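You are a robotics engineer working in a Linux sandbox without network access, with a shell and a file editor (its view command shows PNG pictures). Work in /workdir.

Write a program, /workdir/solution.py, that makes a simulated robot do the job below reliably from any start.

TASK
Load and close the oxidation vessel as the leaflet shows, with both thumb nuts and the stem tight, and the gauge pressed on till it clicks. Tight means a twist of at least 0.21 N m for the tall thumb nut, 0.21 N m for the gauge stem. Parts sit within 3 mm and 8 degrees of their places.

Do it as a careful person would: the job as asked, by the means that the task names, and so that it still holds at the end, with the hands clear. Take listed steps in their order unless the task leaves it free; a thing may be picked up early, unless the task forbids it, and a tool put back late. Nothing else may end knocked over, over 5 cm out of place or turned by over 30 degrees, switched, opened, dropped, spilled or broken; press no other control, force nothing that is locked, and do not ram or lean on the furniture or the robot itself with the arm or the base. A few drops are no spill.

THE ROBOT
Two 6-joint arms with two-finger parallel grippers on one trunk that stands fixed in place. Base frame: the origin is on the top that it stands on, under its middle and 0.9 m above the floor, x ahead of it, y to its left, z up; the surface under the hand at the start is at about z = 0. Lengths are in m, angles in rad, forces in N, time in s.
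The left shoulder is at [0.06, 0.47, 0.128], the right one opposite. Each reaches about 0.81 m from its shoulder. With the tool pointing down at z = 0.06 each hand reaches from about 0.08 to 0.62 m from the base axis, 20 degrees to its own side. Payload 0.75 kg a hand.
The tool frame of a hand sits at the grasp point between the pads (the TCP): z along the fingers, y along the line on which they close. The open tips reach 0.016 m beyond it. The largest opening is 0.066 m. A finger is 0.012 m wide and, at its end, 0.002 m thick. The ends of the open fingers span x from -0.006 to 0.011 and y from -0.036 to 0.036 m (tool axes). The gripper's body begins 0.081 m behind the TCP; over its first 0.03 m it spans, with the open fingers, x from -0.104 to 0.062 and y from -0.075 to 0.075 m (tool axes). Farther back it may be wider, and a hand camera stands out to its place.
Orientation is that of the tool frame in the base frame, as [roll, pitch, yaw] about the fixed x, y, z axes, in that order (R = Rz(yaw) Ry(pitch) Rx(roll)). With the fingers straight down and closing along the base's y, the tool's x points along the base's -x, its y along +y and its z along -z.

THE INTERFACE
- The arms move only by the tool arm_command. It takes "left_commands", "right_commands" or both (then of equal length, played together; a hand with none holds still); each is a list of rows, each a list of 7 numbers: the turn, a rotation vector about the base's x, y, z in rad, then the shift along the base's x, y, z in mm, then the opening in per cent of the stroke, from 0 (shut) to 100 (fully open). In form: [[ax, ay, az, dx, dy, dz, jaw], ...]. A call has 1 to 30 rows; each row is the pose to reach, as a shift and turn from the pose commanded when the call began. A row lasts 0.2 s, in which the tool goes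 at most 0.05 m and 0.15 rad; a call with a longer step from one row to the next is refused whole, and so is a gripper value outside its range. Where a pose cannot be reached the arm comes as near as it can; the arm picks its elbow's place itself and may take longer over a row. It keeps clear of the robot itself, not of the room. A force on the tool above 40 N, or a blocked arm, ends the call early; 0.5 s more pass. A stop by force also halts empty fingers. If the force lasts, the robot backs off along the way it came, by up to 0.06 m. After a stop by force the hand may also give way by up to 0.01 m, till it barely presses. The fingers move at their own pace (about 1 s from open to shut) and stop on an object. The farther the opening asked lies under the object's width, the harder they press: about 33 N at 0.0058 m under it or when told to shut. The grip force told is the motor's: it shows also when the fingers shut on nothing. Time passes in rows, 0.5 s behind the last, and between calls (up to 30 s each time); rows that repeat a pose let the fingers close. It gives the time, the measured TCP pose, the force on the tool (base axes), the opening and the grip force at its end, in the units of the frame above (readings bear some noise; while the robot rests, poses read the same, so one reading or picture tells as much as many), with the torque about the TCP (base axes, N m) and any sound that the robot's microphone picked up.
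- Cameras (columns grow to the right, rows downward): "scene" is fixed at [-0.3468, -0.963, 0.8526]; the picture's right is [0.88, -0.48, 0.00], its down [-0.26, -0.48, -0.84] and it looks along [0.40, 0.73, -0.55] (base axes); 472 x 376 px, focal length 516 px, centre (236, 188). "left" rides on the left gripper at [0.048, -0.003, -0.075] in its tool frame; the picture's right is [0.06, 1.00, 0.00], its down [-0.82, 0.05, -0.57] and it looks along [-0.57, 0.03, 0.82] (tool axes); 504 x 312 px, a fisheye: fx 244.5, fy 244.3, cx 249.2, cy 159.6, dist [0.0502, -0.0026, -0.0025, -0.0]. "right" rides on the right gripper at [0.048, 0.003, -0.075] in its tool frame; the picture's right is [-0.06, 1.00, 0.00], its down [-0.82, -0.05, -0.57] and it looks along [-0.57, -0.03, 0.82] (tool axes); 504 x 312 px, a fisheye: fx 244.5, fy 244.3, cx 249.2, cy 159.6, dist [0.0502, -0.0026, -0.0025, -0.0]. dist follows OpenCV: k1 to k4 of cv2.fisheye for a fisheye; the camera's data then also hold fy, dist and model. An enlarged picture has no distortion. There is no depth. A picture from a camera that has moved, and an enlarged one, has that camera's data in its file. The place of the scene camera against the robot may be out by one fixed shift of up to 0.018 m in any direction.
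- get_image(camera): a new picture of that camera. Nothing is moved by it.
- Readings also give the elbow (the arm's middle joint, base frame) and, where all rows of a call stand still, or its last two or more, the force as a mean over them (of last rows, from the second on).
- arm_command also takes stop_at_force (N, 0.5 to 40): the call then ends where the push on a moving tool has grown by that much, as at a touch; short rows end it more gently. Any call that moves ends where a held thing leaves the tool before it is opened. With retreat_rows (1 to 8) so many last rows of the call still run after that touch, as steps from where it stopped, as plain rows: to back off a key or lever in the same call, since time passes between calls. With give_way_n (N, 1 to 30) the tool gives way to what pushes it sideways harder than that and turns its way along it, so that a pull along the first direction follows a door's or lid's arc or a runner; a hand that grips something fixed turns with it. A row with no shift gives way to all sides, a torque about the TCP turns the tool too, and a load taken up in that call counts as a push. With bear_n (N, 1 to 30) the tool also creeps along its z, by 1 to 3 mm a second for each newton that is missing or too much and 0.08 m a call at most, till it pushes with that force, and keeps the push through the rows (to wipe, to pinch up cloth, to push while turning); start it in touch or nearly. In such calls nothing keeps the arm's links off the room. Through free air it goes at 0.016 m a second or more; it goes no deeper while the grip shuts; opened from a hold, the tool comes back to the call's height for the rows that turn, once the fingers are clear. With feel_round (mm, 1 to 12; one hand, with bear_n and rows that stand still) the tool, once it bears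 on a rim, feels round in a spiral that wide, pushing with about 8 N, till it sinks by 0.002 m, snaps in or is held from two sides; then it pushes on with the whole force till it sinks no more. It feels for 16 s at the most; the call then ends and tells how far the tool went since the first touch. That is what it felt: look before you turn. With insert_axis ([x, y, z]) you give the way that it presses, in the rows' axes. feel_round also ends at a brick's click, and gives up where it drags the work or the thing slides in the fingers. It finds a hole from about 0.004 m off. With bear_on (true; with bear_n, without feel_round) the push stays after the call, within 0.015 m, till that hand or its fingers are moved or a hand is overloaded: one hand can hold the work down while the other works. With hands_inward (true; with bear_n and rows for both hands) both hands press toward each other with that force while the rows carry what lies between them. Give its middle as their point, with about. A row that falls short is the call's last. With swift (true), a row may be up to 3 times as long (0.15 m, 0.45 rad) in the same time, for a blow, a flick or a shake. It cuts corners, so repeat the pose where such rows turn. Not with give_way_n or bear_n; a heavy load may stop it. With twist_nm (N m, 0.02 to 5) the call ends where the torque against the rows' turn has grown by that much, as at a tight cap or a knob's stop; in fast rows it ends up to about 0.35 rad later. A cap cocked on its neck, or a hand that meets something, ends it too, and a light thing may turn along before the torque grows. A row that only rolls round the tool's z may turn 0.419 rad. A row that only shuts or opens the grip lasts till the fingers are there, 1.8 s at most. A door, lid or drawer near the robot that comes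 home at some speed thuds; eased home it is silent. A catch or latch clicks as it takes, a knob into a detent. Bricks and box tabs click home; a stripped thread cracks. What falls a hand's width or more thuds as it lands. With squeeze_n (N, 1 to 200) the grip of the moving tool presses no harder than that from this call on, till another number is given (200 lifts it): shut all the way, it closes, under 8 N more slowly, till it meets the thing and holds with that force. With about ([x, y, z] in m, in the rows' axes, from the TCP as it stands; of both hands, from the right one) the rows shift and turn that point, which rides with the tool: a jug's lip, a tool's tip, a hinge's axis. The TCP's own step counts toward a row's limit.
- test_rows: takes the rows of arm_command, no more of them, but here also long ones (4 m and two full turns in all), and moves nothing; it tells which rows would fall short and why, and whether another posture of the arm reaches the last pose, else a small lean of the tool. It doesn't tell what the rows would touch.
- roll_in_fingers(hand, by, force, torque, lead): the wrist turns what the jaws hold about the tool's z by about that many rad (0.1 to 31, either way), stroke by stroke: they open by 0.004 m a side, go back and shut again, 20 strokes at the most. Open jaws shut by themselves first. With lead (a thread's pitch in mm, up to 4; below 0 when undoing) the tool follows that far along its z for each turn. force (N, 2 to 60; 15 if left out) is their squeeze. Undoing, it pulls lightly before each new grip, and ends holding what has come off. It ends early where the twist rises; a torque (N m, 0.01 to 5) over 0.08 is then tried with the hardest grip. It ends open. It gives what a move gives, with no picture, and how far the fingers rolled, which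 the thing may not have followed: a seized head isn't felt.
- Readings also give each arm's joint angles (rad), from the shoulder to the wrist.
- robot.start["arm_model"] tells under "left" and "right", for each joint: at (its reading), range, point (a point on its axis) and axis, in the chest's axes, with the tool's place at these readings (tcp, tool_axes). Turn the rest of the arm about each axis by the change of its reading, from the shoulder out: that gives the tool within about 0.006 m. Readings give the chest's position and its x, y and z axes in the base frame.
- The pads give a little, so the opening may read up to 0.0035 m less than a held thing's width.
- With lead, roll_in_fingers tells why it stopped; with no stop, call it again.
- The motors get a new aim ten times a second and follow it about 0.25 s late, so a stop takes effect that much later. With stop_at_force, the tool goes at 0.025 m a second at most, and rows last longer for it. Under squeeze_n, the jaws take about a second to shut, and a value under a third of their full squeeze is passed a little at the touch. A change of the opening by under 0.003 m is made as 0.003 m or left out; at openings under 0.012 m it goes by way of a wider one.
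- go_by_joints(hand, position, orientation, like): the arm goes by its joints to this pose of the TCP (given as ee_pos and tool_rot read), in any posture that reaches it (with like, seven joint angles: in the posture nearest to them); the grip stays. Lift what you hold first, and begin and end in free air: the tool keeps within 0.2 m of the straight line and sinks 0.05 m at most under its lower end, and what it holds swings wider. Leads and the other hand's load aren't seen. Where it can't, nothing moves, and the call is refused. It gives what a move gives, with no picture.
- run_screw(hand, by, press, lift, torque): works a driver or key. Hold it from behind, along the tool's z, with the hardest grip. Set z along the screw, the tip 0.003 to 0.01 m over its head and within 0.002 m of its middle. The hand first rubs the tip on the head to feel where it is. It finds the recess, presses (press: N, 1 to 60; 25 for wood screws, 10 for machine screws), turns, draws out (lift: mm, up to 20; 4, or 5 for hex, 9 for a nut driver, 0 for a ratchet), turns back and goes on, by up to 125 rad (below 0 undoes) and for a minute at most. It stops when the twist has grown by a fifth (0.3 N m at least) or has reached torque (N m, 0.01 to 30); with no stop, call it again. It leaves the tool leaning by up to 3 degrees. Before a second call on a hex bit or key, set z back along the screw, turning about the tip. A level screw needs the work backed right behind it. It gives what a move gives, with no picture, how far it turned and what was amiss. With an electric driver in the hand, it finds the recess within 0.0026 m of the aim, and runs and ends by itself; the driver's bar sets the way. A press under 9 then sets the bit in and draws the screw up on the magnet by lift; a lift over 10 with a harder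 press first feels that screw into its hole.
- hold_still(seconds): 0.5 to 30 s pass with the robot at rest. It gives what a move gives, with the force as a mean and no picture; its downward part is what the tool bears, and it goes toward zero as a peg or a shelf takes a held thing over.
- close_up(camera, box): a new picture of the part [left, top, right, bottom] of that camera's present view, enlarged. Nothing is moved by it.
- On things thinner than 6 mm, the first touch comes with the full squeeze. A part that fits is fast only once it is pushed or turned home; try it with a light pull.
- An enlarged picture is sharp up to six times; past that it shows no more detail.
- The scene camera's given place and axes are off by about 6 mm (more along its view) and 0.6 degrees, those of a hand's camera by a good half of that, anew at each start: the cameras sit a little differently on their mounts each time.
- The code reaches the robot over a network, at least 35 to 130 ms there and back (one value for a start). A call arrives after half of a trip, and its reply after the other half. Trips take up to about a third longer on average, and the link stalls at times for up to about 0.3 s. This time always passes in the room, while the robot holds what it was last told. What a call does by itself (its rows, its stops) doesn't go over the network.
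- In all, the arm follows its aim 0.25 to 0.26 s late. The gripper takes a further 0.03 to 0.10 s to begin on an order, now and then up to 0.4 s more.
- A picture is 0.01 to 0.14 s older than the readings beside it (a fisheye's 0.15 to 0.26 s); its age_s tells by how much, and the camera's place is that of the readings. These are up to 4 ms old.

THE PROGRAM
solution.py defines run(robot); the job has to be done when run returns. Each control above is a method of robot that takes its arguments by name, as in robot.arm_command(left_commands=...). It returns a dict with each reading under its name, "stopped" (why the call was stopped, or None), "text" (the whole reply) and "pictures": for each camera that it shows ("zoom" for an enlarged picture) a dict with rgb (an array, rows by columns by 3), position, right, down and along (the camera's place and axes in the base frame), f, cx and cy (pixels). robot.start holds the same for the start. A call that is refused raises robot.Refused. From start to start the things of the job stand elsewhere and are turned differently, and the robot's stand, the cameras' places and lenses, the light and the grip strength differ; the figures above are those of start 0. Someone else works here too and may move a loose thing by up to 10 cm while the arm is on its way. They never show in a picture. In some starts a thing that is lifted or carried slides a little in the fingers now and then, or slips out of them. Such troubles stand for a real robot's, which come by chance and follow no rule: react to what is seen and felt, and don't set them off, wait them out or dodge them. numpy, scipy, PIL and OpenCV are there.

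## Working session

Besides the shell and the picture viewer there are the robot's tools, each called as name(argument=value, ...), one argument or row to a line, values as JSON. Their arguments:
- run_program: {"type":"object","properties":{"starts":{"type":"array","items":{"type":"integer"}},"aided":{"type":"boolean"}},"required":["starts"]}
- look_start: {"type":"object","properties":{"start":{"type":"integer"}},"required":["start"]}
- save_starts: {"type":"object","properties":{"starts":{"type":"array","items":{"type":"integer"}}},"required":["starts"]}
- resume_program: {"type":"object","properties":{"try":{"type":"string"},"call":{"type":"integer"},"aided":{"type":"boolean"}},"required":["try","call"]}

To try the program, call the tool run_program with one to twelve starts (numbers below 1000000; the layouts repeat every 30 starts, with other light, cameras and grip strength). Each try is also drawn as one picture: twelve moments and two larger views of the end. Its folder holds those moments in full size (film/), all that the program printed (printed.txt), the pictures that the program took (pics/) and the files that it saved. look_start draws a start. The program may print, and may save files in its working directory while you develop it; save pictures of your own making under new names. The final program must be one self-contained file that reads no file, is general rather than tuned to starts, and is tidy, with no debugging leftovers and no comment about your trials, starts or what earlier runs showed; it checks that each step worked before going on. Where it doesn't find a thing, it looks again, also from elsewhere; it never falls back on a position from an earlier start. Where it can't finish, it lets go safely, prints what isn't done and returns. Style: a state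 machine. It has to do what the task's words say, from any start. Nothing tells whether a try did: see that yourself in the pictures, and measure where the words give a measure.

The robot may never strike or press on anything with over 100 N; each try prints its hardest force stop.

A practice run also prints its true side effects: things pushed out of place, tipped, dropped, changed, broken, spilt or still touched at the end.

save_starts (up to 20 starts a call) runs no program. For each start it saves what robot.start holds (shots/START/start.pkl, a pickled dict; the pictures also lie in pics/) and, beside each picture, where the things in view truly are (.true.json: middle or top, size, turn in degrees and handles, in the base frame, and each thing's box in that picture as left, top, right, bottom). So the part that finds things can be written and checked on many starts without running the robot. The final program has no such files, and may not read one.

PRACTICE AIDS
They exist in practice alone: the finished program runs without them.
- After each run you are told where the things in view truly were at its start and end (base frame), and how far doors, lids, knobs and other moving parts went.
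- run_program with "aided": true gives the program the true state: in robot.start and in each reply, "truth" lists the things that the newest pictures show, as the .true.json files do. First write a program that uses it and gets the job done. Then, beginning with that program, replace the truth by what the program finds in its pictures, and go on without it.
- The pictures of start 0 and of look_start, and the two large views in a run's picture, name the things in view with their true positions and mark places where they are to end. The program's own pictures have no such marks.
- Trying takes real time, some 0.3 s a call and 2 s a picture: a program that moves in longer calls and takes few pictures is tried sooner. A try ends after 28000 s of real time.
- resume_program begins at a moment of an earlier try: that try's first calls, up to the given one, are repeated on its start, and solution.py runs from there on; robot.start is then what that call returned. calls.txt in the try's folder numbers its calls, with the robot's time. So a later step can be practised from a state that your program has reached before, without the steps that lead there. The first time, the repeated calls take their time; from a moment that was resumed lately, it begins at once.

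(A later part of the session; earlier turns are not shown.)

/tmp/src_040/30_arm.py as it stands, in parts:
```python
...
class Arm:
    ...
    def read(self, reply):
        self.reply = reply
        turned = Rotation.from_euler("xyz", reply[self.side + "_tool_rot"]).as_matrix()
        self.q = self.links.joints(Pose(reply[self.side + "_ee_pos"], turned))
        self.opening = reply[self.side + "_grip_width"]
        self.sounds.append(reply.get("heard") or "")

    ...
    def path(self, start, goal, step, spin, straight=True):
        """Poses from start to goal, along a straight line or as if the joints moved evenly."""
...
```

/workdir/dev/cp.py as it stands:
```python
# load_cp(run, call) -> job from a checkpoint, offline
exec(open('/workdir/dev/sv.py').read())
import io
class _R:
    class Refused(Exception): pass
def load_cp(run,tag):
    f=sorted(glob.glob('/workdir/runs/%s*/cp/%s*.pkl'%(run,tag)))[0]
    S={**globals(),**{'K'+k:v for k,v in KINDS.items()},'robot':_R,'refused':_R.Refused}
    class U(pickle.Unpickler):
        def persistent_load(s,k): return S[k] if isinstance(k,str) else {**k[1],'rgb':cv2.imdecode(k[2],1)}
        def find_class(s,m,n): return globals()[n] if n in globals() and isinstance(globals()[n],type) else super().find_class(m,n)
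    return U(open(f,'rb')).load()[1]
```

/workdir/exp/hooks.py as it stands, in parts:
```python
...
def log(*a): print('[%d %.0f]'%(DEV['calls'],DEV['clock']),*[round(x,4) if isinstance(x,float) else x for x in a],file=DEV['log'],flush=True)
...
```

```bash
cd /workdir; python3 dev/ringstat.py "[34]?" | tail -70
```

```text
039_start59 out -1.4 side -0.4 z 23.8 tip 0.4 lean 0.4 | tilt 0 high 0  hand 0
031_start35 out -0.8 side 0.9 z 23.2 tip -3.1 lean 0.6 | tilt 171 high 143  hand 0
039_start66 out -0.7 side 0.3 z 23.4 tip 0.9 lean 0.0 | tilt 17 high 77  hand 0
040_start101 out -0.7 side -0.1 z 25.4 tip 1.2 lean -0.1 | tilt 20 high 104  hand 0
031_start47 out -0.7 side 0.5 z 21.8 tip 0.4 lean 0.5 | tilt 0 high 0  hand 0
033_start45 out -0.6 side -0.1 z 24.7 tip -0.3 lean -0.1 | tilt 0 high 0  hand 0
040_start93 out -0.6 side 0.7 z 23.0 tip 1.3 lean 0.3 | tilt 0 high 0  hand 0
031_start44 out -0.5 side 0.2 z 24.6 tip 0.5 lean -0.2 | tilt 0 high 0  hand 0
031_start31 out -0.4 side -0.2 z 23.2 tip 0.8 lean 0.1 | tilt 0 high 0  hand 0
039_start80 out -0.4 side -0.1 z 25.3 tip -0.8 lean -0.2 | tilt 20 high 123  hand 0
040_start97 out -0.4 side 0.1 z 24.0 tip 1.8 lean 0.3 | tilt 15 high -168  hand 0
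033_start51 out -0.3 side -0.4 z 25.1 tip 0.1 lean -0.0 | tilt 19 high 176  hand 0
031_start39 out -0.3 side 0.1 z 22.2 tip 1.8 lean 0.1 | tilt 0 high 0  hand 0
031_start55 out -0.3 side 0.9 z 22.7 tip -0.2 lean -0.2 | tilt 0 high 0  hand 0
039_start75 out -0.2 side 0.5 z 23.1 tip -0.1 lean -0.1 | tilt 18 high -167  hand 0
031_start49 out -0.2 side 0.3 z 22.6 tip 0.4 lean -0.1 | tilt 0 high 0  hand 0
033_start56 out -0.2 side 0.5 z 24.2 tip 0.0 lean -0.3 | tilt 15 high -76  hand 0
031_start52 out -0.1 side -0.5 z 24.3 tip -1.7 lean -0.1 | tilt 0 high 0  hand 0
031_start34 out -0.1 side 0.1 z 21.9 tip 0.4 lean 0.1 | tilt 0 high 0  hand 0
033_start43 out -0.1 side -0.4 z 24.2 tip 0.8 lean 0.0 | tilt 0 high 0  hand 0
039_start60 out -0.1 side -0.8 z 24.2 tip 0.3 lean -0.0 | tilt 21 high 153  hand 0
040_start99 out -0.0 side -0.7 z 22.3 tip 0.3 lean -0.1 | tilt 0 high 0  hand 0
031_start40 out 0.0 side 0.5 z 22.7 tip 1.4 lean 0.4 | tilt 0 high 0  hand 0
040_start91 out 0.0 side 0.5 z 24.7 tip 1.4 lean -0.0 | tilt 0 high 0  hand 0
033_start42 out 0.0 side 0.2 z 23.6 tip 1.1 lean -0.3 | tilt 0 high 0  hand 0
039_start86 out 0.0 side 1.0 z 23.7 tip 0.3 lean -0.1 | tilt 0 high 0  hand 0
039_start67 out 0.1 side 0.2 z 23.4 tip -0.2 lean 0.3 | tilt 15 high -118  hand 0
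040_start95 out 0.1 side 0.2 z 22.4 tip 0.4 lean 0.1 | tilt 0 high 0  hand 0
040_start100 out 0.1 side -0.3 z 24.3 tip -1.1 lean 0.1 | tilt 0 high 0  hand 0
040_start98 out 0.1 side 0.7 z 25.7 tip -0.6 lean -0.1 | tilt 0 high 0  hand 0
039_start58 out 0.2 side -0.6 z 22.6 tip 0.7 lean 0.4 | tilt 16 high -108  hand 0
040_start90 out 0.3 side -0.8 z 24.5 tip 0.2 lean 0.1 | tilt 0 high 0  hand 0
039_start71 out 0.3 side 0.8 z 24.0 tip 2.6 lean -0.1 | tilt 21 high 135  hand -15
040_start96 out 0.3 side 0.3 z 24.5 tip 0.0 lean -0.0 | tilt 19 high 120  hand 0
033_start38 out 0.3 side -0.8 z 24.7 tip -1.3 lean -0.1 | tilt 19 high 135  hand 0
039_start68 out 0.3 side 0.5 z 23.7 tip 1.0 lean 0.2 | tilt 19 high -96  hand 0
039_start63 out 0.4 side -0.2 z 21.6 tip 0.7 lean 0.1 | tilt 0 high 0  hand 0
039_start84 out 0.5 side -1.5 z 23.9 tip 1.7 lean -0.0 | tilt 28 high 123  hand -15
040_start94 out 0.5 side 0.7 z 22.8 tip 0.7 lean -0.2 | tilt 19 high -150  hand 0
040_start92 out 0.7 side 0.7 z 23.3 tip -0.1 lean -0.4 | tilt 23 high -148  hand 0
```

```bash
cd /workdir; for s in 92 93; do echo == $s; grep -n "STATE tighten stem" runs/040_start$s/log.txt; n=$(grep -m1 "STATE screw stem" runs/040_start$s/log.txt | sed 's/\[\([0-9]*\) .*/\1/'); W=220 dev/lg 040_start$s $n $((n+130)) "approach|f[0-9]+_" | grep -v -E "gauge" | head -90; done
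```

```text
== 92
1327:[912 1826] STATE tighten stem left
1359:[938 1866] STATE tighten stem left
1390:[961 1904] STATE tighten stem left
[878 1747] lowered [0.28 0.31 6.48] wanted 6.0 0.6528 [3.8, -6.3, 2.3]
[878 1747] TRUTH insert stem [([0.29, 0.019, 0.17], 0, 0.14, -40.0)]
[878 1747] STATE screw stem left
[879 1752] stroke 3.2038 0.0726 [284.88 18.71 162.5 ] 0.027 [2.5, -5.7, 3.2] [31.0]
[884 1763] stroke 2.3797 0.0941 [286.57 17.91 161.28] 0.0274 [1.6, -1.7, -0.5] [94.0]
[889 1774] stroke 1.5558 0.0714 [286.67 17.52 159.97] 0.0274 [4.3, -8.0, 3.7] [161.0]
[894 1786] stroke 0.7339 0.0413 [285.96 18.23 158.4 ] 0.0274 [3.2, -4.4, 0.3] [-132.0]
[899 1796] stroke 0.1035 0.0996 [286.86 19.43 157.5 ] 0.0274 [3.1, -3.4, -4.8] [8.0]
[899 1796] STATE release stem left
[902 1801] STATE check stem left
[903 1801] inspect stem 0.5304 True [0.18 -0.15 1.96] 0.3428
[903 1801] TRUTH check stem [([0.29, 0.019, 0.165], 0, 0.134, 8.0)]
[903 1801] STATE plan stem left
[903 1801] PLAN 0.87 left (27.6, 10, 4) tilt 0 [-1.1 0.86 0.86 0.02 1.55 -2.42] None
[903 1801] STATE reach stem left
[910 1822] grasp miss [-0.88 -1.17 61.78] 0.0615
[912 1826] grasp depth [-1.5 -1.59 0.91]
[912 1826] TRUTH reach stem [([0.29, 0.019, 0.165], 0, 0.134, 8.0)]
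[912 1826] STATE tighten stem left
[914 1829] stroke 0.0819 0.1114 [286.94 20.59 156.78] 0.0272 [4.8, -5.8, -0.2] [2.0]
[915 1830] stroke 0.0578 0.0923 [286.94 20.4 156.67] 0.0272 [7.2, -9.5, 0.5] [-7.0]
[916 1831] stroke 0.0344 0.0916 [287.24 20.3 156.55] 0.0272 [7.1, -9.8, 2.0] [-15.0]
[917 1832] stroke 0.0101 0.1221 [287.44 20.1 156.55] 0.0272 [4.3, -5.5, -3.5] [-24.0]
[918 1833] stroke -0.0132 0.1199 [287.84 19.9 156.44] 0.0272 [5.1, -7.6, -2.8] [-32.0]
[919 1834] stroke -0.0366 0.2393 [287.94 19.6 156.43] 0.0272 [4.1, -7.2, -3.5] [-40.0]
[920 1835] stroke -0.0603 0.2297 [287.74 19.2 157.04] 0.027 [4.1, -10.0, -0.3] [-41.0]
[921 1836] stroke -0.0839 0.3395 [287.34 18.79 157.15] 0.027 [3.4, -5.9, -0.4] [-46.0]
[922 1837] stroke -0.1076 0.3288 [286.45 18.4 157.25] 0.0272 [4.6, -8.9, 0.0] [-48.0]
[923 1838] stroke -0.1328 0.0598 [284.65 18.61 157.16] 0.027 [2.5, -4.5, 0.4] [-49.0]
[924 1839] stroke -0.1563 0.3002 [282.85 19.22 157.19] 0.0269 [1.6, -4.2, 0.8] [-49.0]
[924 1839] STATE release stem left
[927 1845] STATE check stem left
[928 1845] inspect stem 0.5113 True [0.19 0.18 1.24] 0.4256
[928 1845] TRUTH check stem [([0.29, 0.019, 0.164], 0, 0.134, -49.0)]
[928 1845] STATE plan stem left
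[928 1845] PLAN 0.87 left (27.6, 10, 4) tilt 0 [-1.1 0.86 0.86 0.02 1.55 -2.42] None
[928 1845] STATE reach stem left
[934 1861] grasp miss [0.22 -1.03 60.51] 0.0615
[936 1865] grasp depth [-0.7 -1.09 2.7 ]
[938 1866] grasp depth [0.11 -2.02 -0.56]
[938 1866] TRUTH reach stem [([0.29, 0.019, 0.164], 0, 0.134, -49.0)]
[938 1866] STATE tighten stem left
[940 1870] stroke -0.0191 0.3803 [287.83 23.4 155.47] 0.0272 [4.4, -5.3, 0.2] [-49.0]
[941 1871] stroke -0.0442 0.2596 [289.23 24.1 155.55] 0.0272 [5.8, -5.9, 0.3] [-49.0]
[942 1872] stroke -0.0683 0.2882 [290.83 24.78 155.65] 0.027 [4.1, -2.9, -0.6] [-49.0]
[943 1873] stroke -0.0921 0.168 [293.23 25.16 155.65] 0.0265 [5.8, -3.9, -1.2] [-49.0]
[944 1874] stroke -0.1158 0.3279 [295.62 25.35 155.62] 0.0262 [7.2, -6.1, -0.5] [-49.0]
[945 1875] stroke -0.139 0.3611 [311.11 30.14 157.73] 0.0 [14.9, -9.3, 1.8] [-41.0]
[945 1875] TROUBLE tighten the stem is not in the hand [([0.29, 0.019, 0.164], 0, 0.134, -41.0)]
[945 1875] STATE recover stem left
[948 1880] STATE check stem left
[949 1880] inspect stem 0.5678 True [-0.03 0.02 0.84] 0.3368
[949 1880] TRUTH check stem [([0.29, 0.019, 0.164], 0, 0.134, -42.0)]
[949 1880] STATE plan stem left
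[949 1880] PLAN 0.87 left (27.6, 10, 4) tilt 0 [-1.1 0.86 0.86 0.02 1.55 -2.42] None
[949 1880] STATE reach stem left
[955 1894] grasp miss [1.64 -0.27 61.85] 0.0615
[957 1898] grasp miss [0.31 -0.66 61.17] 0.0615
[959 1902] grasp depth [-0.09 -1.33 1.81]
[961 1904] grasp depth [0.9 -0.09 1.02]
[961 1904] TRUTH reach stem [([0.29, 0.019, 0.164], 0, 0.134, -42.0)]
[961 1904] STATE tighten stem left
[963 1907] stroke -0.1604 0.3611 [287.54 22.71 155.85] 0.0274 [3.0, -4.3, -0.8] [-46.0]
[964 1908] stroke -0.1848 0.1797 [288.74 23.1 156.04] 0.027 [4.4, -4.3, -0.7] [-46.0]
[965 1909] stroke -0.2076 0.4004 [290.23 24.19 155.84] 0.0269 [4.5, -4.8, -0.5] [-47.0]
[966 1910] stroke -0.2324 0.1877 [292.73 24.57 155.83] 0.027 [6.3, -4.4, -0.9] [-47.0]
[967 1911] stroke -0.2553 0.3362 [295.23 24.76 156. ] 0.0265 [6.0, -5.3, -2.1] [-47.0]
[967 1911] STATE release stem left
[970 1916] STATE check stem left
[971 1916] inspect stem 0.5666 True [-0.16 0.06 1.48] 0.4012
[971 1916] TRUTH check stem [([0.29, 0.019, 0.164], 0, 0.134, -47.0)]
[972 1923] PLAN 0.52 right (52, 29, 6) tilt -15 [1.08 1.71 2.42 -0.16 1.01 2.53] None
[977 1932] grasp miss [-0.44 1.26 28.79] 0.028
[979 1933] grasp depth [-0.36 0.1 3.05]
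[981 1935] grasp depth [-0.26 -0.45 2.23]
[983 1936] grasp depth [-0.38 -0.97 1.05]
[984 1938] closed 0.0502 32.6
[986 1939] held 0.0502 [3.25 0.18 9.67] [-1.07 -0.64 0.23]
[989 1947] miss [-2.18 -3.09 -5.5 ] [0.36 -0.43 -0. ]
[993 1957] miss [0.42 -0.16 0.27] [0.04 0.18 0. ]
[995 1959] lowered [0.31 0.41 1.93] wanted 0.0 0.7175 [2.7, 5.9, 4.9]
[1000 1969] PLAN 0.58 left (0, 38.5, 0) tilt -15 [-1.11 1.03 0.88 0.03 1.45 -0.07] None
[1005 1980] grasp miss [-1.76 0.71 12.66] 0.013
[1007 1984] grasp miss [-0.25 -0. 12.82] 0.013
== 93
843:[617 1201] STATE tighten stem right
875:[643 1245] STATE tighten stem right
905:[666 1279] STATE tighten stem right
[584 1127] lowered [-0.16 0. 5.92] wanted 6.0 0.3913 [3.2, 6.6, 2.9]
[584 1127] TRUTH insert stem [([0.34, -0.031, 0.17], 0, 0.14, -151.0)]
[584 1127] STATE screw stem right
[585 1132] stroke 3.2196 0.0603 [339.61 -32.66 159. ] 0.0271 [-0.3, 1.4, -7.5] [-75.0]
[590 1143] stroke 2.3964 0.0503 [339.51 -32.56 159.3 ] 0.0273 [0.8, -0.5, 0.3] [-7.0]
[595 1154] stroke 1.5733 0.111 [339.51 -32.26 158.8 ] 0.0273 [1.6, 2.3, -1.0] [60.0]
[600 1164] stroke 0.7504 0.0509 [339.41 -33.06 157.11] 0.0273 [-0.8, -1.0, 0.8] [127.0]
[605 1174] stroke 0.1025 0.0821 [340.12 -31.77 159.49] 0.0273 [-0.2, 1.4, 0.0] [-102.0]
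[605 1174] STATE release stem right
[608 1179] STATE check stem right
[609 1179] inspect stem 0.5482 True [0.03 0.35 2.02] 0.6653
[609 1179] TRUTH check stem [([0.34, -0.031, 0.165], 0, 0.134, -102.0)]
[609 1179] STATE plan stem right
[609 1179] PLAN 0.71 right (27.6, 10, 4) tilt 0 [1.02 0.77 0.73 -0.01 1.61 -2.33] None
[609 1179] STATE reach stem right
[615 1197] grasp miss [-1.12 0.01 61.92] 0.0615
[617 1201] grasp depth [-1. -0.21 -0.27]
[617 1201] TRUTH reach stem [([0.34, -0.031, 0.165], 0, 0.134, -102.0)]
[617 1201] STATE tighten stem right
[619 1204] stroke 0.0814 0.1203 [338.02 -31.26 155.43] 0.0272 [2.5, 4.9, -0.1] [-109.0]
[620 1205] stroke 0.0575 0.0802 [338.02 -31.06 155.43] 0.0272 [3.9, 8.6, -0.2] [-118.0]
[621 1206] stroke 0.0336 0.0801 [338.02 -30.86 155.43] 0.0272 [4.5, 8.4, 0.2] [-127.0]
[622 1208] stroke 0.0093 0.0697 [338.22 -30.66 155.33] 0.0272 [3.8, 8.9, 1.1] [-136.0]
[623 1209] stroke -0.0149 0.1196 [338.32 -30.36 155.33] 0.0272 [5.7, 7.8, -0.3] [-144.0]
[624 1210] stroke -0.0374 0.2196 [338.32 -30.26 155.33] 0.0272 [0.2, 2.6, -3.9] [-152.0]
[625 1211] stroke -0.0612 0.32 [338.42 -30.16 155.63] 0.0273 [3.5, 6.9, -0.3] [-157.0]
[626 1212] stroke -0.0851 0.2098 [339.02 -30.57 155.62] 0.0271 [3.5, 4.7, 1.3] [-157.0]
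[627 1213] stroke -0.1073 0.4107 [339.52 -31.16 155.62] 0.0271 [2.9, 3.1, -0.1] [-159.0]
[628 1214] stroke -0.1322 0.2601 [339.62 -31.56 155.82] 0.0273 [4.1, 6.7, 0.2] [-159.0]
[629 1215] stroke -0.1566 0.2803 [339.71 -32.26 155.83] 0.027 [3.6, 5.7, 0.0] [-159.0]
[630 1216] stroke -0.1803 0.3306 [339.9 -33.46 155.73] 0.027 [2.7, 1.7, 0.2] [-160.0]
[630 1216] STATE release stem right
[633 1220] STATE check stem right
[634 1220] inspect stem 0.609 True [-0.04 -0.07 1.41] 0.3044
[634 1220] TRUTH check stem [([0.34, -0.031, 0.164], 0, 0.134, -160.0)]
[634 1220] STATE plan stem right
[634 1220] PLAN 0.71 right (27.6, 10, 4) tilt 0 [1.02 0.77 0.73 -0.01 1.61 -2.33] None
[634 1220] STATE reach stem right
[641 1241] grasp miss [0.08 0.8 55.3 ] 0.0615
[643 1245] grasp depth [-0.26 0.25 0.72]
[643 1245] TRUTH reach stem [([0.34, -0.031, 0.164], 0, 0.134, -160.0)]
[643 1245] STATE tighten stem right
[645 1248] stroke -0.0206 0.29 [336.11 -31.75 156.15] 0.0271 [0.2, 3.1, 0.2] [-160.0]
[646 1249] stroke -0.0449 0.2802 [335.42 -30.76 156.46] 0.0272 [-0.6, -0.3, -0.7] [-160.0]
[647 1250] stroke -0.0691 0.1892 [333.92 -30.15 156.77] 0.0271 [-1.8, 0.9, -1.6] [-160.0]
[648 1251] stroke -0.0919 0.4093 [332.63 -29.05 156.77] 0.027 [0.9, 4.7, 0.3] [-160.0]
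[649 1252] stroke -0.1162 0.2183 [331.14 -27.15 156.67] 0.0269 [1.0, 6.5, -1.1] [-160.0]
[650 1254] stroke -0.1392 0.3772 [330.16 -25.15 156.96] 0.0267 [1.4, 8.3, -3.5] [-160.0]
[651 1255] stroke -0.1635 0.4338 [322.32 -15.45 158.05] 0.006 [4.6, 18.8, -0.9] [-160.0]
[651 1255] TROUBLE tighten the stem is not in the hand [([0.34, -0.031, 0.164], 0, 0.134, -160.0)]
[651 1255] STATE recover stem right
[654 1259] STATE check stem right
[655 1259] inspect stem 0.6167 True [0.05 0. 0.94] 0.3354
[655 1259] TRUTH check stem [([0.34, -0.031, 0.164], 0, 0.134, -160.0)]
[655 1259] STATE plan stem right
[655 1259] PLAN 0.71 right (27.6, 10, 4) tilt 0 [1.02 0.77 0.73 -0.01 1.61 -2.33] None
[655 1259] STATE reach stem right
[660 1272] grasp miss [0.35 1.15 60.8 ] 0.0615
[662 1275] grasp depth [-0.57 1.23 -3.46]
[664 1277] grasp depth [0.35 0.07 2.08]
[666 1279] grasp depth [-1.39 1.35 1.59]
[666 1279] TRUTH reach stem [([0.34, -0.031, 0.164], 0, 0.134, -160.0)]
[666 1279] STATE tighten stem right
[668 1282] stroke -0.1841 0.3297 [337.81 -31.56 155.95] 0.0271 [2.4, 3.8, -0.1] [-160.0]
[669 1283] stroke -0.2085 0.3004 [338.22 -31.26 156.04] 0.0273 [1.3, 3.3, 1.0] [-160.0]
[670 1284] stroke -0.233 0.1493 [336.62 -30.56 156.06] 0.0271 [1.7, 2.5, 0.8] [-160.0]
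[671 1285] stroke -0.2554 0.4284 [335.23 -29.65 156.27] 0.0271 [0.1, 2.6, -0.1] [-160.0]
[671 1285] STATE release stem right
[674 1290] STATE check stem right
[675 1290] inspect stem 0.6009 True [-0.11 -0.17 1.87] 0.4518
[675 1290] TRUTH check stem [([0.34, -0.031, 0.164], 0, 0.134, -160.0)]
[675 1290] PLAN 0.77 right (52, 29, 6) tilt -15 [1.25 1.41 2.14 0.28 0.96 -2.09] None
[680 1301] grasp miss [0.04 -0.64 28.2 ] 0.0282
[682 1303] grasp depth [0.45 -0.59 0.83]
[683 1305] closed 0.0509 29.9
[685 1306] held 0.0509 [4.3 -0.03 9.71] [0.47 -0.28 -0.34]
[688 1315] miss [-1.76 -2.03 -4.43] [0.62 0.5 -0. ]
[691 1321] miss [-0.6 0.7 -0.02] [0.29 0.14 -0. ]
[693 1325] miss [0.24 0.23 1.07] [0.02 0.04 -0. ]
[695 1328] lowered [0.01 -0.2 1.87] wanted 0.0 0.7825 [3.1, 6.4, 3.0]
[699 1332] PLAN 0.54 right (0, 38.5, 0) tilt -15 [1.01 0.95 0.76 -0. 1.49 0.01] None
[704 1342] grasp miss [0.31 -0.66 13.01] 0.013
[706 1345] grasp depth [-0.31 -0.99 2.46]
[708 1347] grasp depth [0.45 -0.9 2.25]
[710 1349] grasp depth [0.37 -0.76 2.22]
[711 1352] PRESS 16 [-2.4, 0.3, 18.1] [341.03 -28.5 241. ] [([0.341, -0.031, 0.204], 2, 0.184, -100.0)]
[712 1356] NOTE arm_command heard snap
[712 1356] PRESS 23 [-4.6, -4.4, 26.7] [340.34 -29.19 240.58] [([0.34, -0.031, 0.203], 1, 0.184, -100.0)]
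[713 1357] big miss right [0.8 -0.4 -37.1] [-3.7 1.9 0.1] q0 [1.01 1.02 0.89 -0. 1.36 0.01] q [1.01 0.96 0.76 -0.01 1.5 0.01] dq [1. -28. 68. -7. -23. -2.]
```

```bash
cd /workdir; cat > dev/tight.py <<'EOF'
import re,glob,sys,os,numpy as np
for R in sorted(glob.glob('/workdir/runs/0%s_start*'%sys.argv[1])):
    if not os.path.exists(R+'/log.txt'): continue
    L=open(R+'/log.txt').read()
    for m in re.finditer(r'\[(\d+) \d+\] STATE tighten (\w+) (\w+)\n(.*?)\n[^\n]*STATE',L,re.S):
        if len(sys.argv)>2 and m[2]!=sys.argv[2]: continue
        rows=re.findall(r'stroke (\S+) (\S+) \[(.*?)\] (\S+) \[.*?\] \[(.*?)\]',m[4])
        if not rows: continue
        P=np.array([r[2].split() for r in rows],float); w=np.linalg.norm(P[:,:2]-P[0,:2],axis=1)
        Y=[[float(v) for v in r[4].split(',') if v] for r in rows]
        n=min(map(len,Y)); y=np.degrees(np.unwrap(np.radians(np.array([v[:n] for v in Y])),axis=0)) if n else np.zeros((len(rows),1))
        y=y[0]-y; y=y[:,abs(y[-1]).argmax()]
        k=max(0,len(rows)-8)
        print(os.path.basename(R)[2:].replace('_start','/'),m[2][0],len(rows),'|',' '.join('%02.0f'%(100*float(r[1])) for r in rows[k:]),'|',' '.join('%.0f'%(v-y[-1]) for v in y[k:]),'| w',' '.join('%.0f'%v for v in w[k:]), '| o %.1f'%(1000*(float(rows[-1][3])-float(rows[0][3]))))
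EOF
python3 dev/tight.py "40" stem; python3 dev/tight.py "39" stem
```

```text
0/100 s 10 | 06 05 09 25 26 35 50 29 | -33 -24 -16 -8 -4 -4 -1 0 | w 1 1 1 1 2 2 2 2 | o 0.0
0/100 s 4 | 43 30 24 39 | 0 0 0 0 | w 0 0 1 1 | o 0.4
0/101 s 14 | 24 10 31 23 10 20 13 10 | -5 -4 -2 0 0 0 0 0 | w 2 2 2 2 3 4 5 7 | o -2.5
0/101 s 6 | 15 25 18 37 38 40 | 0 0 0 0 0 0 | w 0 1 2 3 5 8 | o -0.3
0/90 s 11 | 14 20 24 39 22 27 38 31 | -13 -7 -4 0 1 1 1 0 | w 1 1 1 1 3 3 3 5 | o -0.8
0/90 s 4 | 16 45 29 30 | 0 0 0 0 | w 0 1 1 1 | o 0.0
0/91 s 11 | 09 11 29 25 35 39 23 29 | -24 -15 -7 -3 -3 0 0 0 | w 1 2 2 3 3 3 4 4 | o -0.3
0/91 s 4 | 51 21 32 41 | -1 0 0 0 | w 0 1 3 5 | o -0.1
0/92 s 11 | 12 12 24 23 34 33 06 30 | -25 -17 -9 -8 -3 -1 0 0 | w 1 1 1 2 2 2 3 4 | o -0.3
0/92 s 6 | 38 26 29 17 33 36 | 8 8 8 8 8 0 | w 0 2 3 6 8 24 | o -27.2
0/92 s 5 | 36 18 40 19 34 | -1 -1 0 0 0 | w 0 1 3 6 8 | o -0.9
0/93 s 12 | 12 22 32 21 41 26 28 33 | -16 -8 -3 -3 -1 -1 -1 0 | w 1 1 1 1 2 2 2 3 | o -0.2
0/93 s 7 | 29 28 19 41 22 38 43 | 0 0 0 0 0 0 0 | w 0 1 3 4 7 9 21 | o -21.1
0/93 s 4 | 33 30 15 43 | 0 0 0 0 | w 0 1 2 3 | o 0.0
0/94 s 14 | 21 29 40 29 22 34 26 09 | -13 -6 -1 0 0 0 0 0 | w 3 3 3 4 4 5 5 6 | o -1.5
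0/94 s 4 | 36 34 27 44 | -1 0 0 0 | w 0 1 2 3 | o 0.0
0/95 s 8 | 07 09 04 11 18 30 35 50 | -44 -36 -28 -19 -10 -5 -4 0 | w 0 0 0 0 0 0 1 1 | o 0.0
0/95 s 4 | 34 27 43 33 | 0 0 0 0 | w 0 1 2 3 | o 0.0
0/96 s 11 | 12 10 13 22 35 22 38 29 | -38 -29 -20 -12 -5 -5 -1 0 | w 2 3 3 4 4 4 4 4 | o 0.2
0/96 s 4 | 22 40 40 33 | 0 0 0 0 | w 0 2 4 6 | o -0.6
0/97 s 13 | 14 13 31 16 42 29 21 36 | -21 -12 -4 -4 -1 0 0 0 | w 2 3 3 3 3 3 3 3 | o -0.3
0/97 s 5 | 22 29 34 26 39 | 0 0 0 0 0 | w 0 1 3 4 6 | o -0.3
0/98 s 12 | 07 13 30 26 37 27 20 31 | -20 -12 -5 -5 -1 0 0 0 | w 2 2 3 3 3 3 3 4 | o -0.4
0/98 s 5 | 29 31 12 38 29 | 0 0 0 0 0 | w 0 0 1 2 2 | o 0.4
0/99 s 10 | 10 07 10 19 35 21 30 35 | -38 -29 -20 -12 -4 -4 -3 0 | w 1 2 2 3 3 3 4 4 | o 0.0
0/99 s 5 | 19 40 27 32 34 | 0 0 0 -1 0 | w 0 1 2 2 3 | o 0.0
9/59 s 10 | 09 08 09 19 38 20 35 34 | -36 -27 -18 -10 -2 -2 -2 0 | w 1 1 1 2 2 2 2 3 | o 0.2
9/59 s 5 | 23 36 26 36 38 | -1 -1 0 0 0 | w 0 1 2 4 6 | o 0.0
9/60 s 9 | 12 12 11 13 27 48 29 40 | -42 -34 -25 -16 -8 0 0 0 | w 1 1 1 2 2 3 3 3 | o 0.0
9/60 s 3 | 35 44 37 | -2 -1 0 | w 0 1 2 | o 0.0
9/63 s 12 | 13 21 31 16 37 28 18 38 | -16 -7 -2 -2 -1 0 0 0 | w 1 1 1 2 2 2 2 2 | o 0.0
9/63 s 4 | 34 32 13 46 | -1 0 0 0 | w 0 0 0 2 | o 0.0
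9/66 s 10 | 11 12 27 29 42 40 26 31 | -23 -15 -6 -4 -3 0 0 0 | w 1 1 2 3 4 4 3 3 | o -0.3
9/66 s 6 | 26 28 35 26 37 43 | -1 -1 -1 0 0 0 | w 0 0 1 1 3 4 | o 0.0
9/67 s 11 | 07 19 26 27 40 30 19 33 | -19 -11 -5 -5 -1 0 0 0 | w 1 1 1 2 1 1 2 2 | o -0.2
9/67 s 4 | 31 16 36 33 | 0 0 0 0 | w 0 1 1 3 | o 0.3
9/71 s 12 | 12 21 27 20 31 30 11 31 | -24 -16 -7 -5 -3 0 0 0 | w 2 3 3 3 3 4 4 5 | o -0.2
9/71 s 5 | 17 41 23 31 39 | -1 0 0 0 0 | w 0 2 2 3 4 | o 0.2
9/75 s 11 | 12 18 28 21 32 30 16 30 | -23 -15 -6 -4 -3 -1 0 0 | w 2 2 2 3 3 3 4 5 | o -0.3
9/75 s 4 | 36 21 33 42 | 0 0 0 0 | w 0 1 3 5 | o 0.3
9/80 s 10 | 11 13 12 15 31 24 32 35 | -41 -33 -24 -15 -8 -5 -4 0 | w 1 2 2 2 3 3 3 4 | o 0.0
9/80 s 5 | 17 43 27 32 39 | 0 0 0 0 0 | w 0 1 3 5 6 | o -0.3
9/84 s 9 | 08 06 07 11 32 26 37 41 | -39 -31 -22 -14 -6 -3 -3 0 | w 1 1 2 2 2 3 4 3 | o 0.0
9/84 s 3 | 46 29 31 | 0 0 0 | w 0 2 4 | o 0.0
9/86 s 11 | 11 12 08 25 43 43 17 39 | -36 -27 -18 -10 -3 0 0 0 | w 1 1 2 2 2 2 3 3 | o 0.0
9/86 s 3 | 46 35 40 | 0 0 0 | w 0 1 2 | o 0.0
```

```bash
cd /workdir; python3 dev/tight.py "40" nut
```

```text
0/100 n 13 | 12 11 17 17 27 36 45 58 | -53 -45 -36 -28 -19 -12 -6 0 | w 1 2 2 2 3 3 3 3 | o -0.4
0/100 n 3 | 30 33 41 | -17 -9 0 | w 0 1 1 | o 0.0
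0/100 n 3 | 49 37 68 | 0 0 0 | w 0 1 3 | o 0.0
0/100 n 3 | 42 42 38 | -7 -1 0 | w 0 1 3 | o 0.0
0/101 n 29 | 11 12 06 16 24 32 41 35 | -49 -40 -32 -23 -15 -7 -1 0 | w 5 5 4 4 4 4 4 4 | o -0.4
0/101 n 19 | 21 24 24 22 29 25 49 42 | -49 -42 -34 -27 -18 -11 -4 0 | w 0 0 0 0 0 0 0 1 | o -0.4
0/101 n 3 | 48 33 51 | 0 0 0 | w 0 1 2 | o -0.4
0/101 n 3 | 47 38 44 | -2 -1 0 | w 0 2 1 | o -0.4
0/90 n 20 | 14 09 10 21 24 33 38 35 | -49 -40 -32 -23 -18 -12 -6 0 | w 4 4 4 4 4 3 3 2 | o -0.4
0/90 n 5 | 23 25 30 33 43 | -32 -24 -16 -7 0 | w 0 1 1 2 3 | o 0.0
0/90 n 3 | 36 52 42 | -1 -1 0 | w 0 0 2 | o 0.4
0/90 n 3 | 39 46 50 | -11 -6 0 | w 0 1 2 | o 0.0
0/91 n 12 | 12 11 15 15 23 31 41 33 | -51 -42 -34 -25 -17 -8 0 0 | w 1 2 2 3 3 3 3 3 | o -0.2
0/91 n 4 | 26 32 35 39 | -25 -16 -8 0 | w 0 0 1 2 | o -0.2
0/91 n 3 | 39 42 54 | -1 -1 0 | w 0 1 1 | o -0.4
0/91 n 3 | 43 50 60 | -15 -7 0 | w 0 1 1 | o -0.2
0/92 n 14 | 15 15 22 27 29 35 51 43 | -41 -33 -24 -16 -13 -9 -3 0 | w 3 3 3 4 3 3 3 3 | o 0.0
0/92 n 4 | 24 32 36 40 | -25 -17 -8 0 | w 0 0 1 1 | o 0.0
0/92 n 4 | 41 28 55 34 | 0 0 0 0 | w 0 1 2 4 | o 0.0
0/92 n 3 | 46 48 52 | -14 -7 0 | w 0 1 1 | o 0.0
0/93 n 18 | 11 17 14 17 27 29 44 40 | -51 -43 -34 -26 -18 -11 -4 0 | w 4 4 4 4 5 5 4 4 | o 0.2
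0/93 n 5 | 25 23 32 43 46 | -34 -25 -17 -9 0 | w 0 1 1 2 3 | o 0.0
0/93 n 3 | 34 60 41 | 0 0 0 | w 0 2 2 | o 0.2
0/93 n 3 | 32 45 50 | -6 -6 0 | w 0 2 3 | o -0.1
0/94 n 15 | 13 12 16 20 26 43 30 45 | -47 -39 -30 -21 -13 -6 -4 0 | w 1 1 2 2 2 2 2 1 | o -0.4
0/94 n 4 | 33 35 28 44 | -23 -15 -7 0 | w 0 1 1 2 | o 0.0
0/94 n 3 | 37 56 49 | 0 0 0 | w 0 1 2 | o 0.2
0/94 n 3 | 42 43 49 | -9 -7 0 | w 0 1 2 | o -0.4
0/95 n 15 | 14 15 13 14 20 30 44 47 | -54 -45 -37 -28 -19 -11 -3 0 | w 3 3 4 4 4 5 5 4 | o -0.2
0/95 n 5 | 24 28 33 40 43 | -34 -26 -17 -9 0 | w 0 1 1 1 2 | o 0.0
0/95 n 3 | 51 46 64 | 0 0 0 | w 0 1 2 | o -0.4
0/95 n 3 | 46 59 48 | -11 -3 0 | w 0 1 2 | o 0.0
0/96 n 13 | 14 14 22 18 28 35 49 56 | -57 -48 -39 -31 -22 -14 -6 0 | w 3 3 4 4 5 5 6 6 | o 0.2
0/96 n 5 | 19 27 32 40 44 | -33 -25 -17 -8 0 | w 0 0 1 2 2 | o 0.0
0/96 n 3 | 40 47 53 | -1 0 0 | w 0 1 3 | o 0.0
0/96 n 3 | 37 45 54 | -14 -7 0 | w 0 1 1 | o 0.0
0/97 n 12 | 09 17 14 21 29 36 36 35 | -57 -48 -40 -31 -23 -15 -7 0 | w 2 3 3 4 5 5 5 6 | o 0.4
0/97 n 8 | 19 15 21 25 25 36 42 48 | -55 -47 -39 -31 -23 -16 -8 0 | w 0 1 1 1 2 2 3 3 | o 0.0
0/97 n 3 | 46 47 32 | 0 0 0 | w 0 1 2 | o 0.4
0/97 n 3 | 52 42 33 | -3 -1 0 | w 0 1 2 | o 0.0
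0/98 n 19 | 12 11 11 20 26 35 48 48 | -49 -41 -32 -24 -17 -11 -5 0 | w 5 5 5 5 5 5 5 4 | o 0.0
0/98 n 4 | 27 33 36 33 | -19 -12 -4 0 | w 0 1 1 3 | o -0.3
0/98 n 4 | 38 28 51 44 | 0 0 0 0 | w 0 1 2 3 | o 0.0
0/98 n 3 | 39 44 43 | -17 -9 0 | w 0 1 1 | o 0.0
0/99 n 14 | 14 16 20 23 37 33 29 51 | -43 -34 -26 -17 -9 -4 -3 0 | w 3 4 4 5 5 5 5 5 | o 0.0
0/99 n 8 | 25 23 29 21 30 26 44 51 | -48 -40 -32 -27 -21 -14 -7 0 | w 0 0 1 2 3 3 3 4 | o 0.0
0/99 n 3 | 47 33 40 | 0 0 0 | w 0 1 2 | o 0.0
0/99 n 3 | 51 38 34 | -1 0 0 | w 0 2 3 | o 0.0
```

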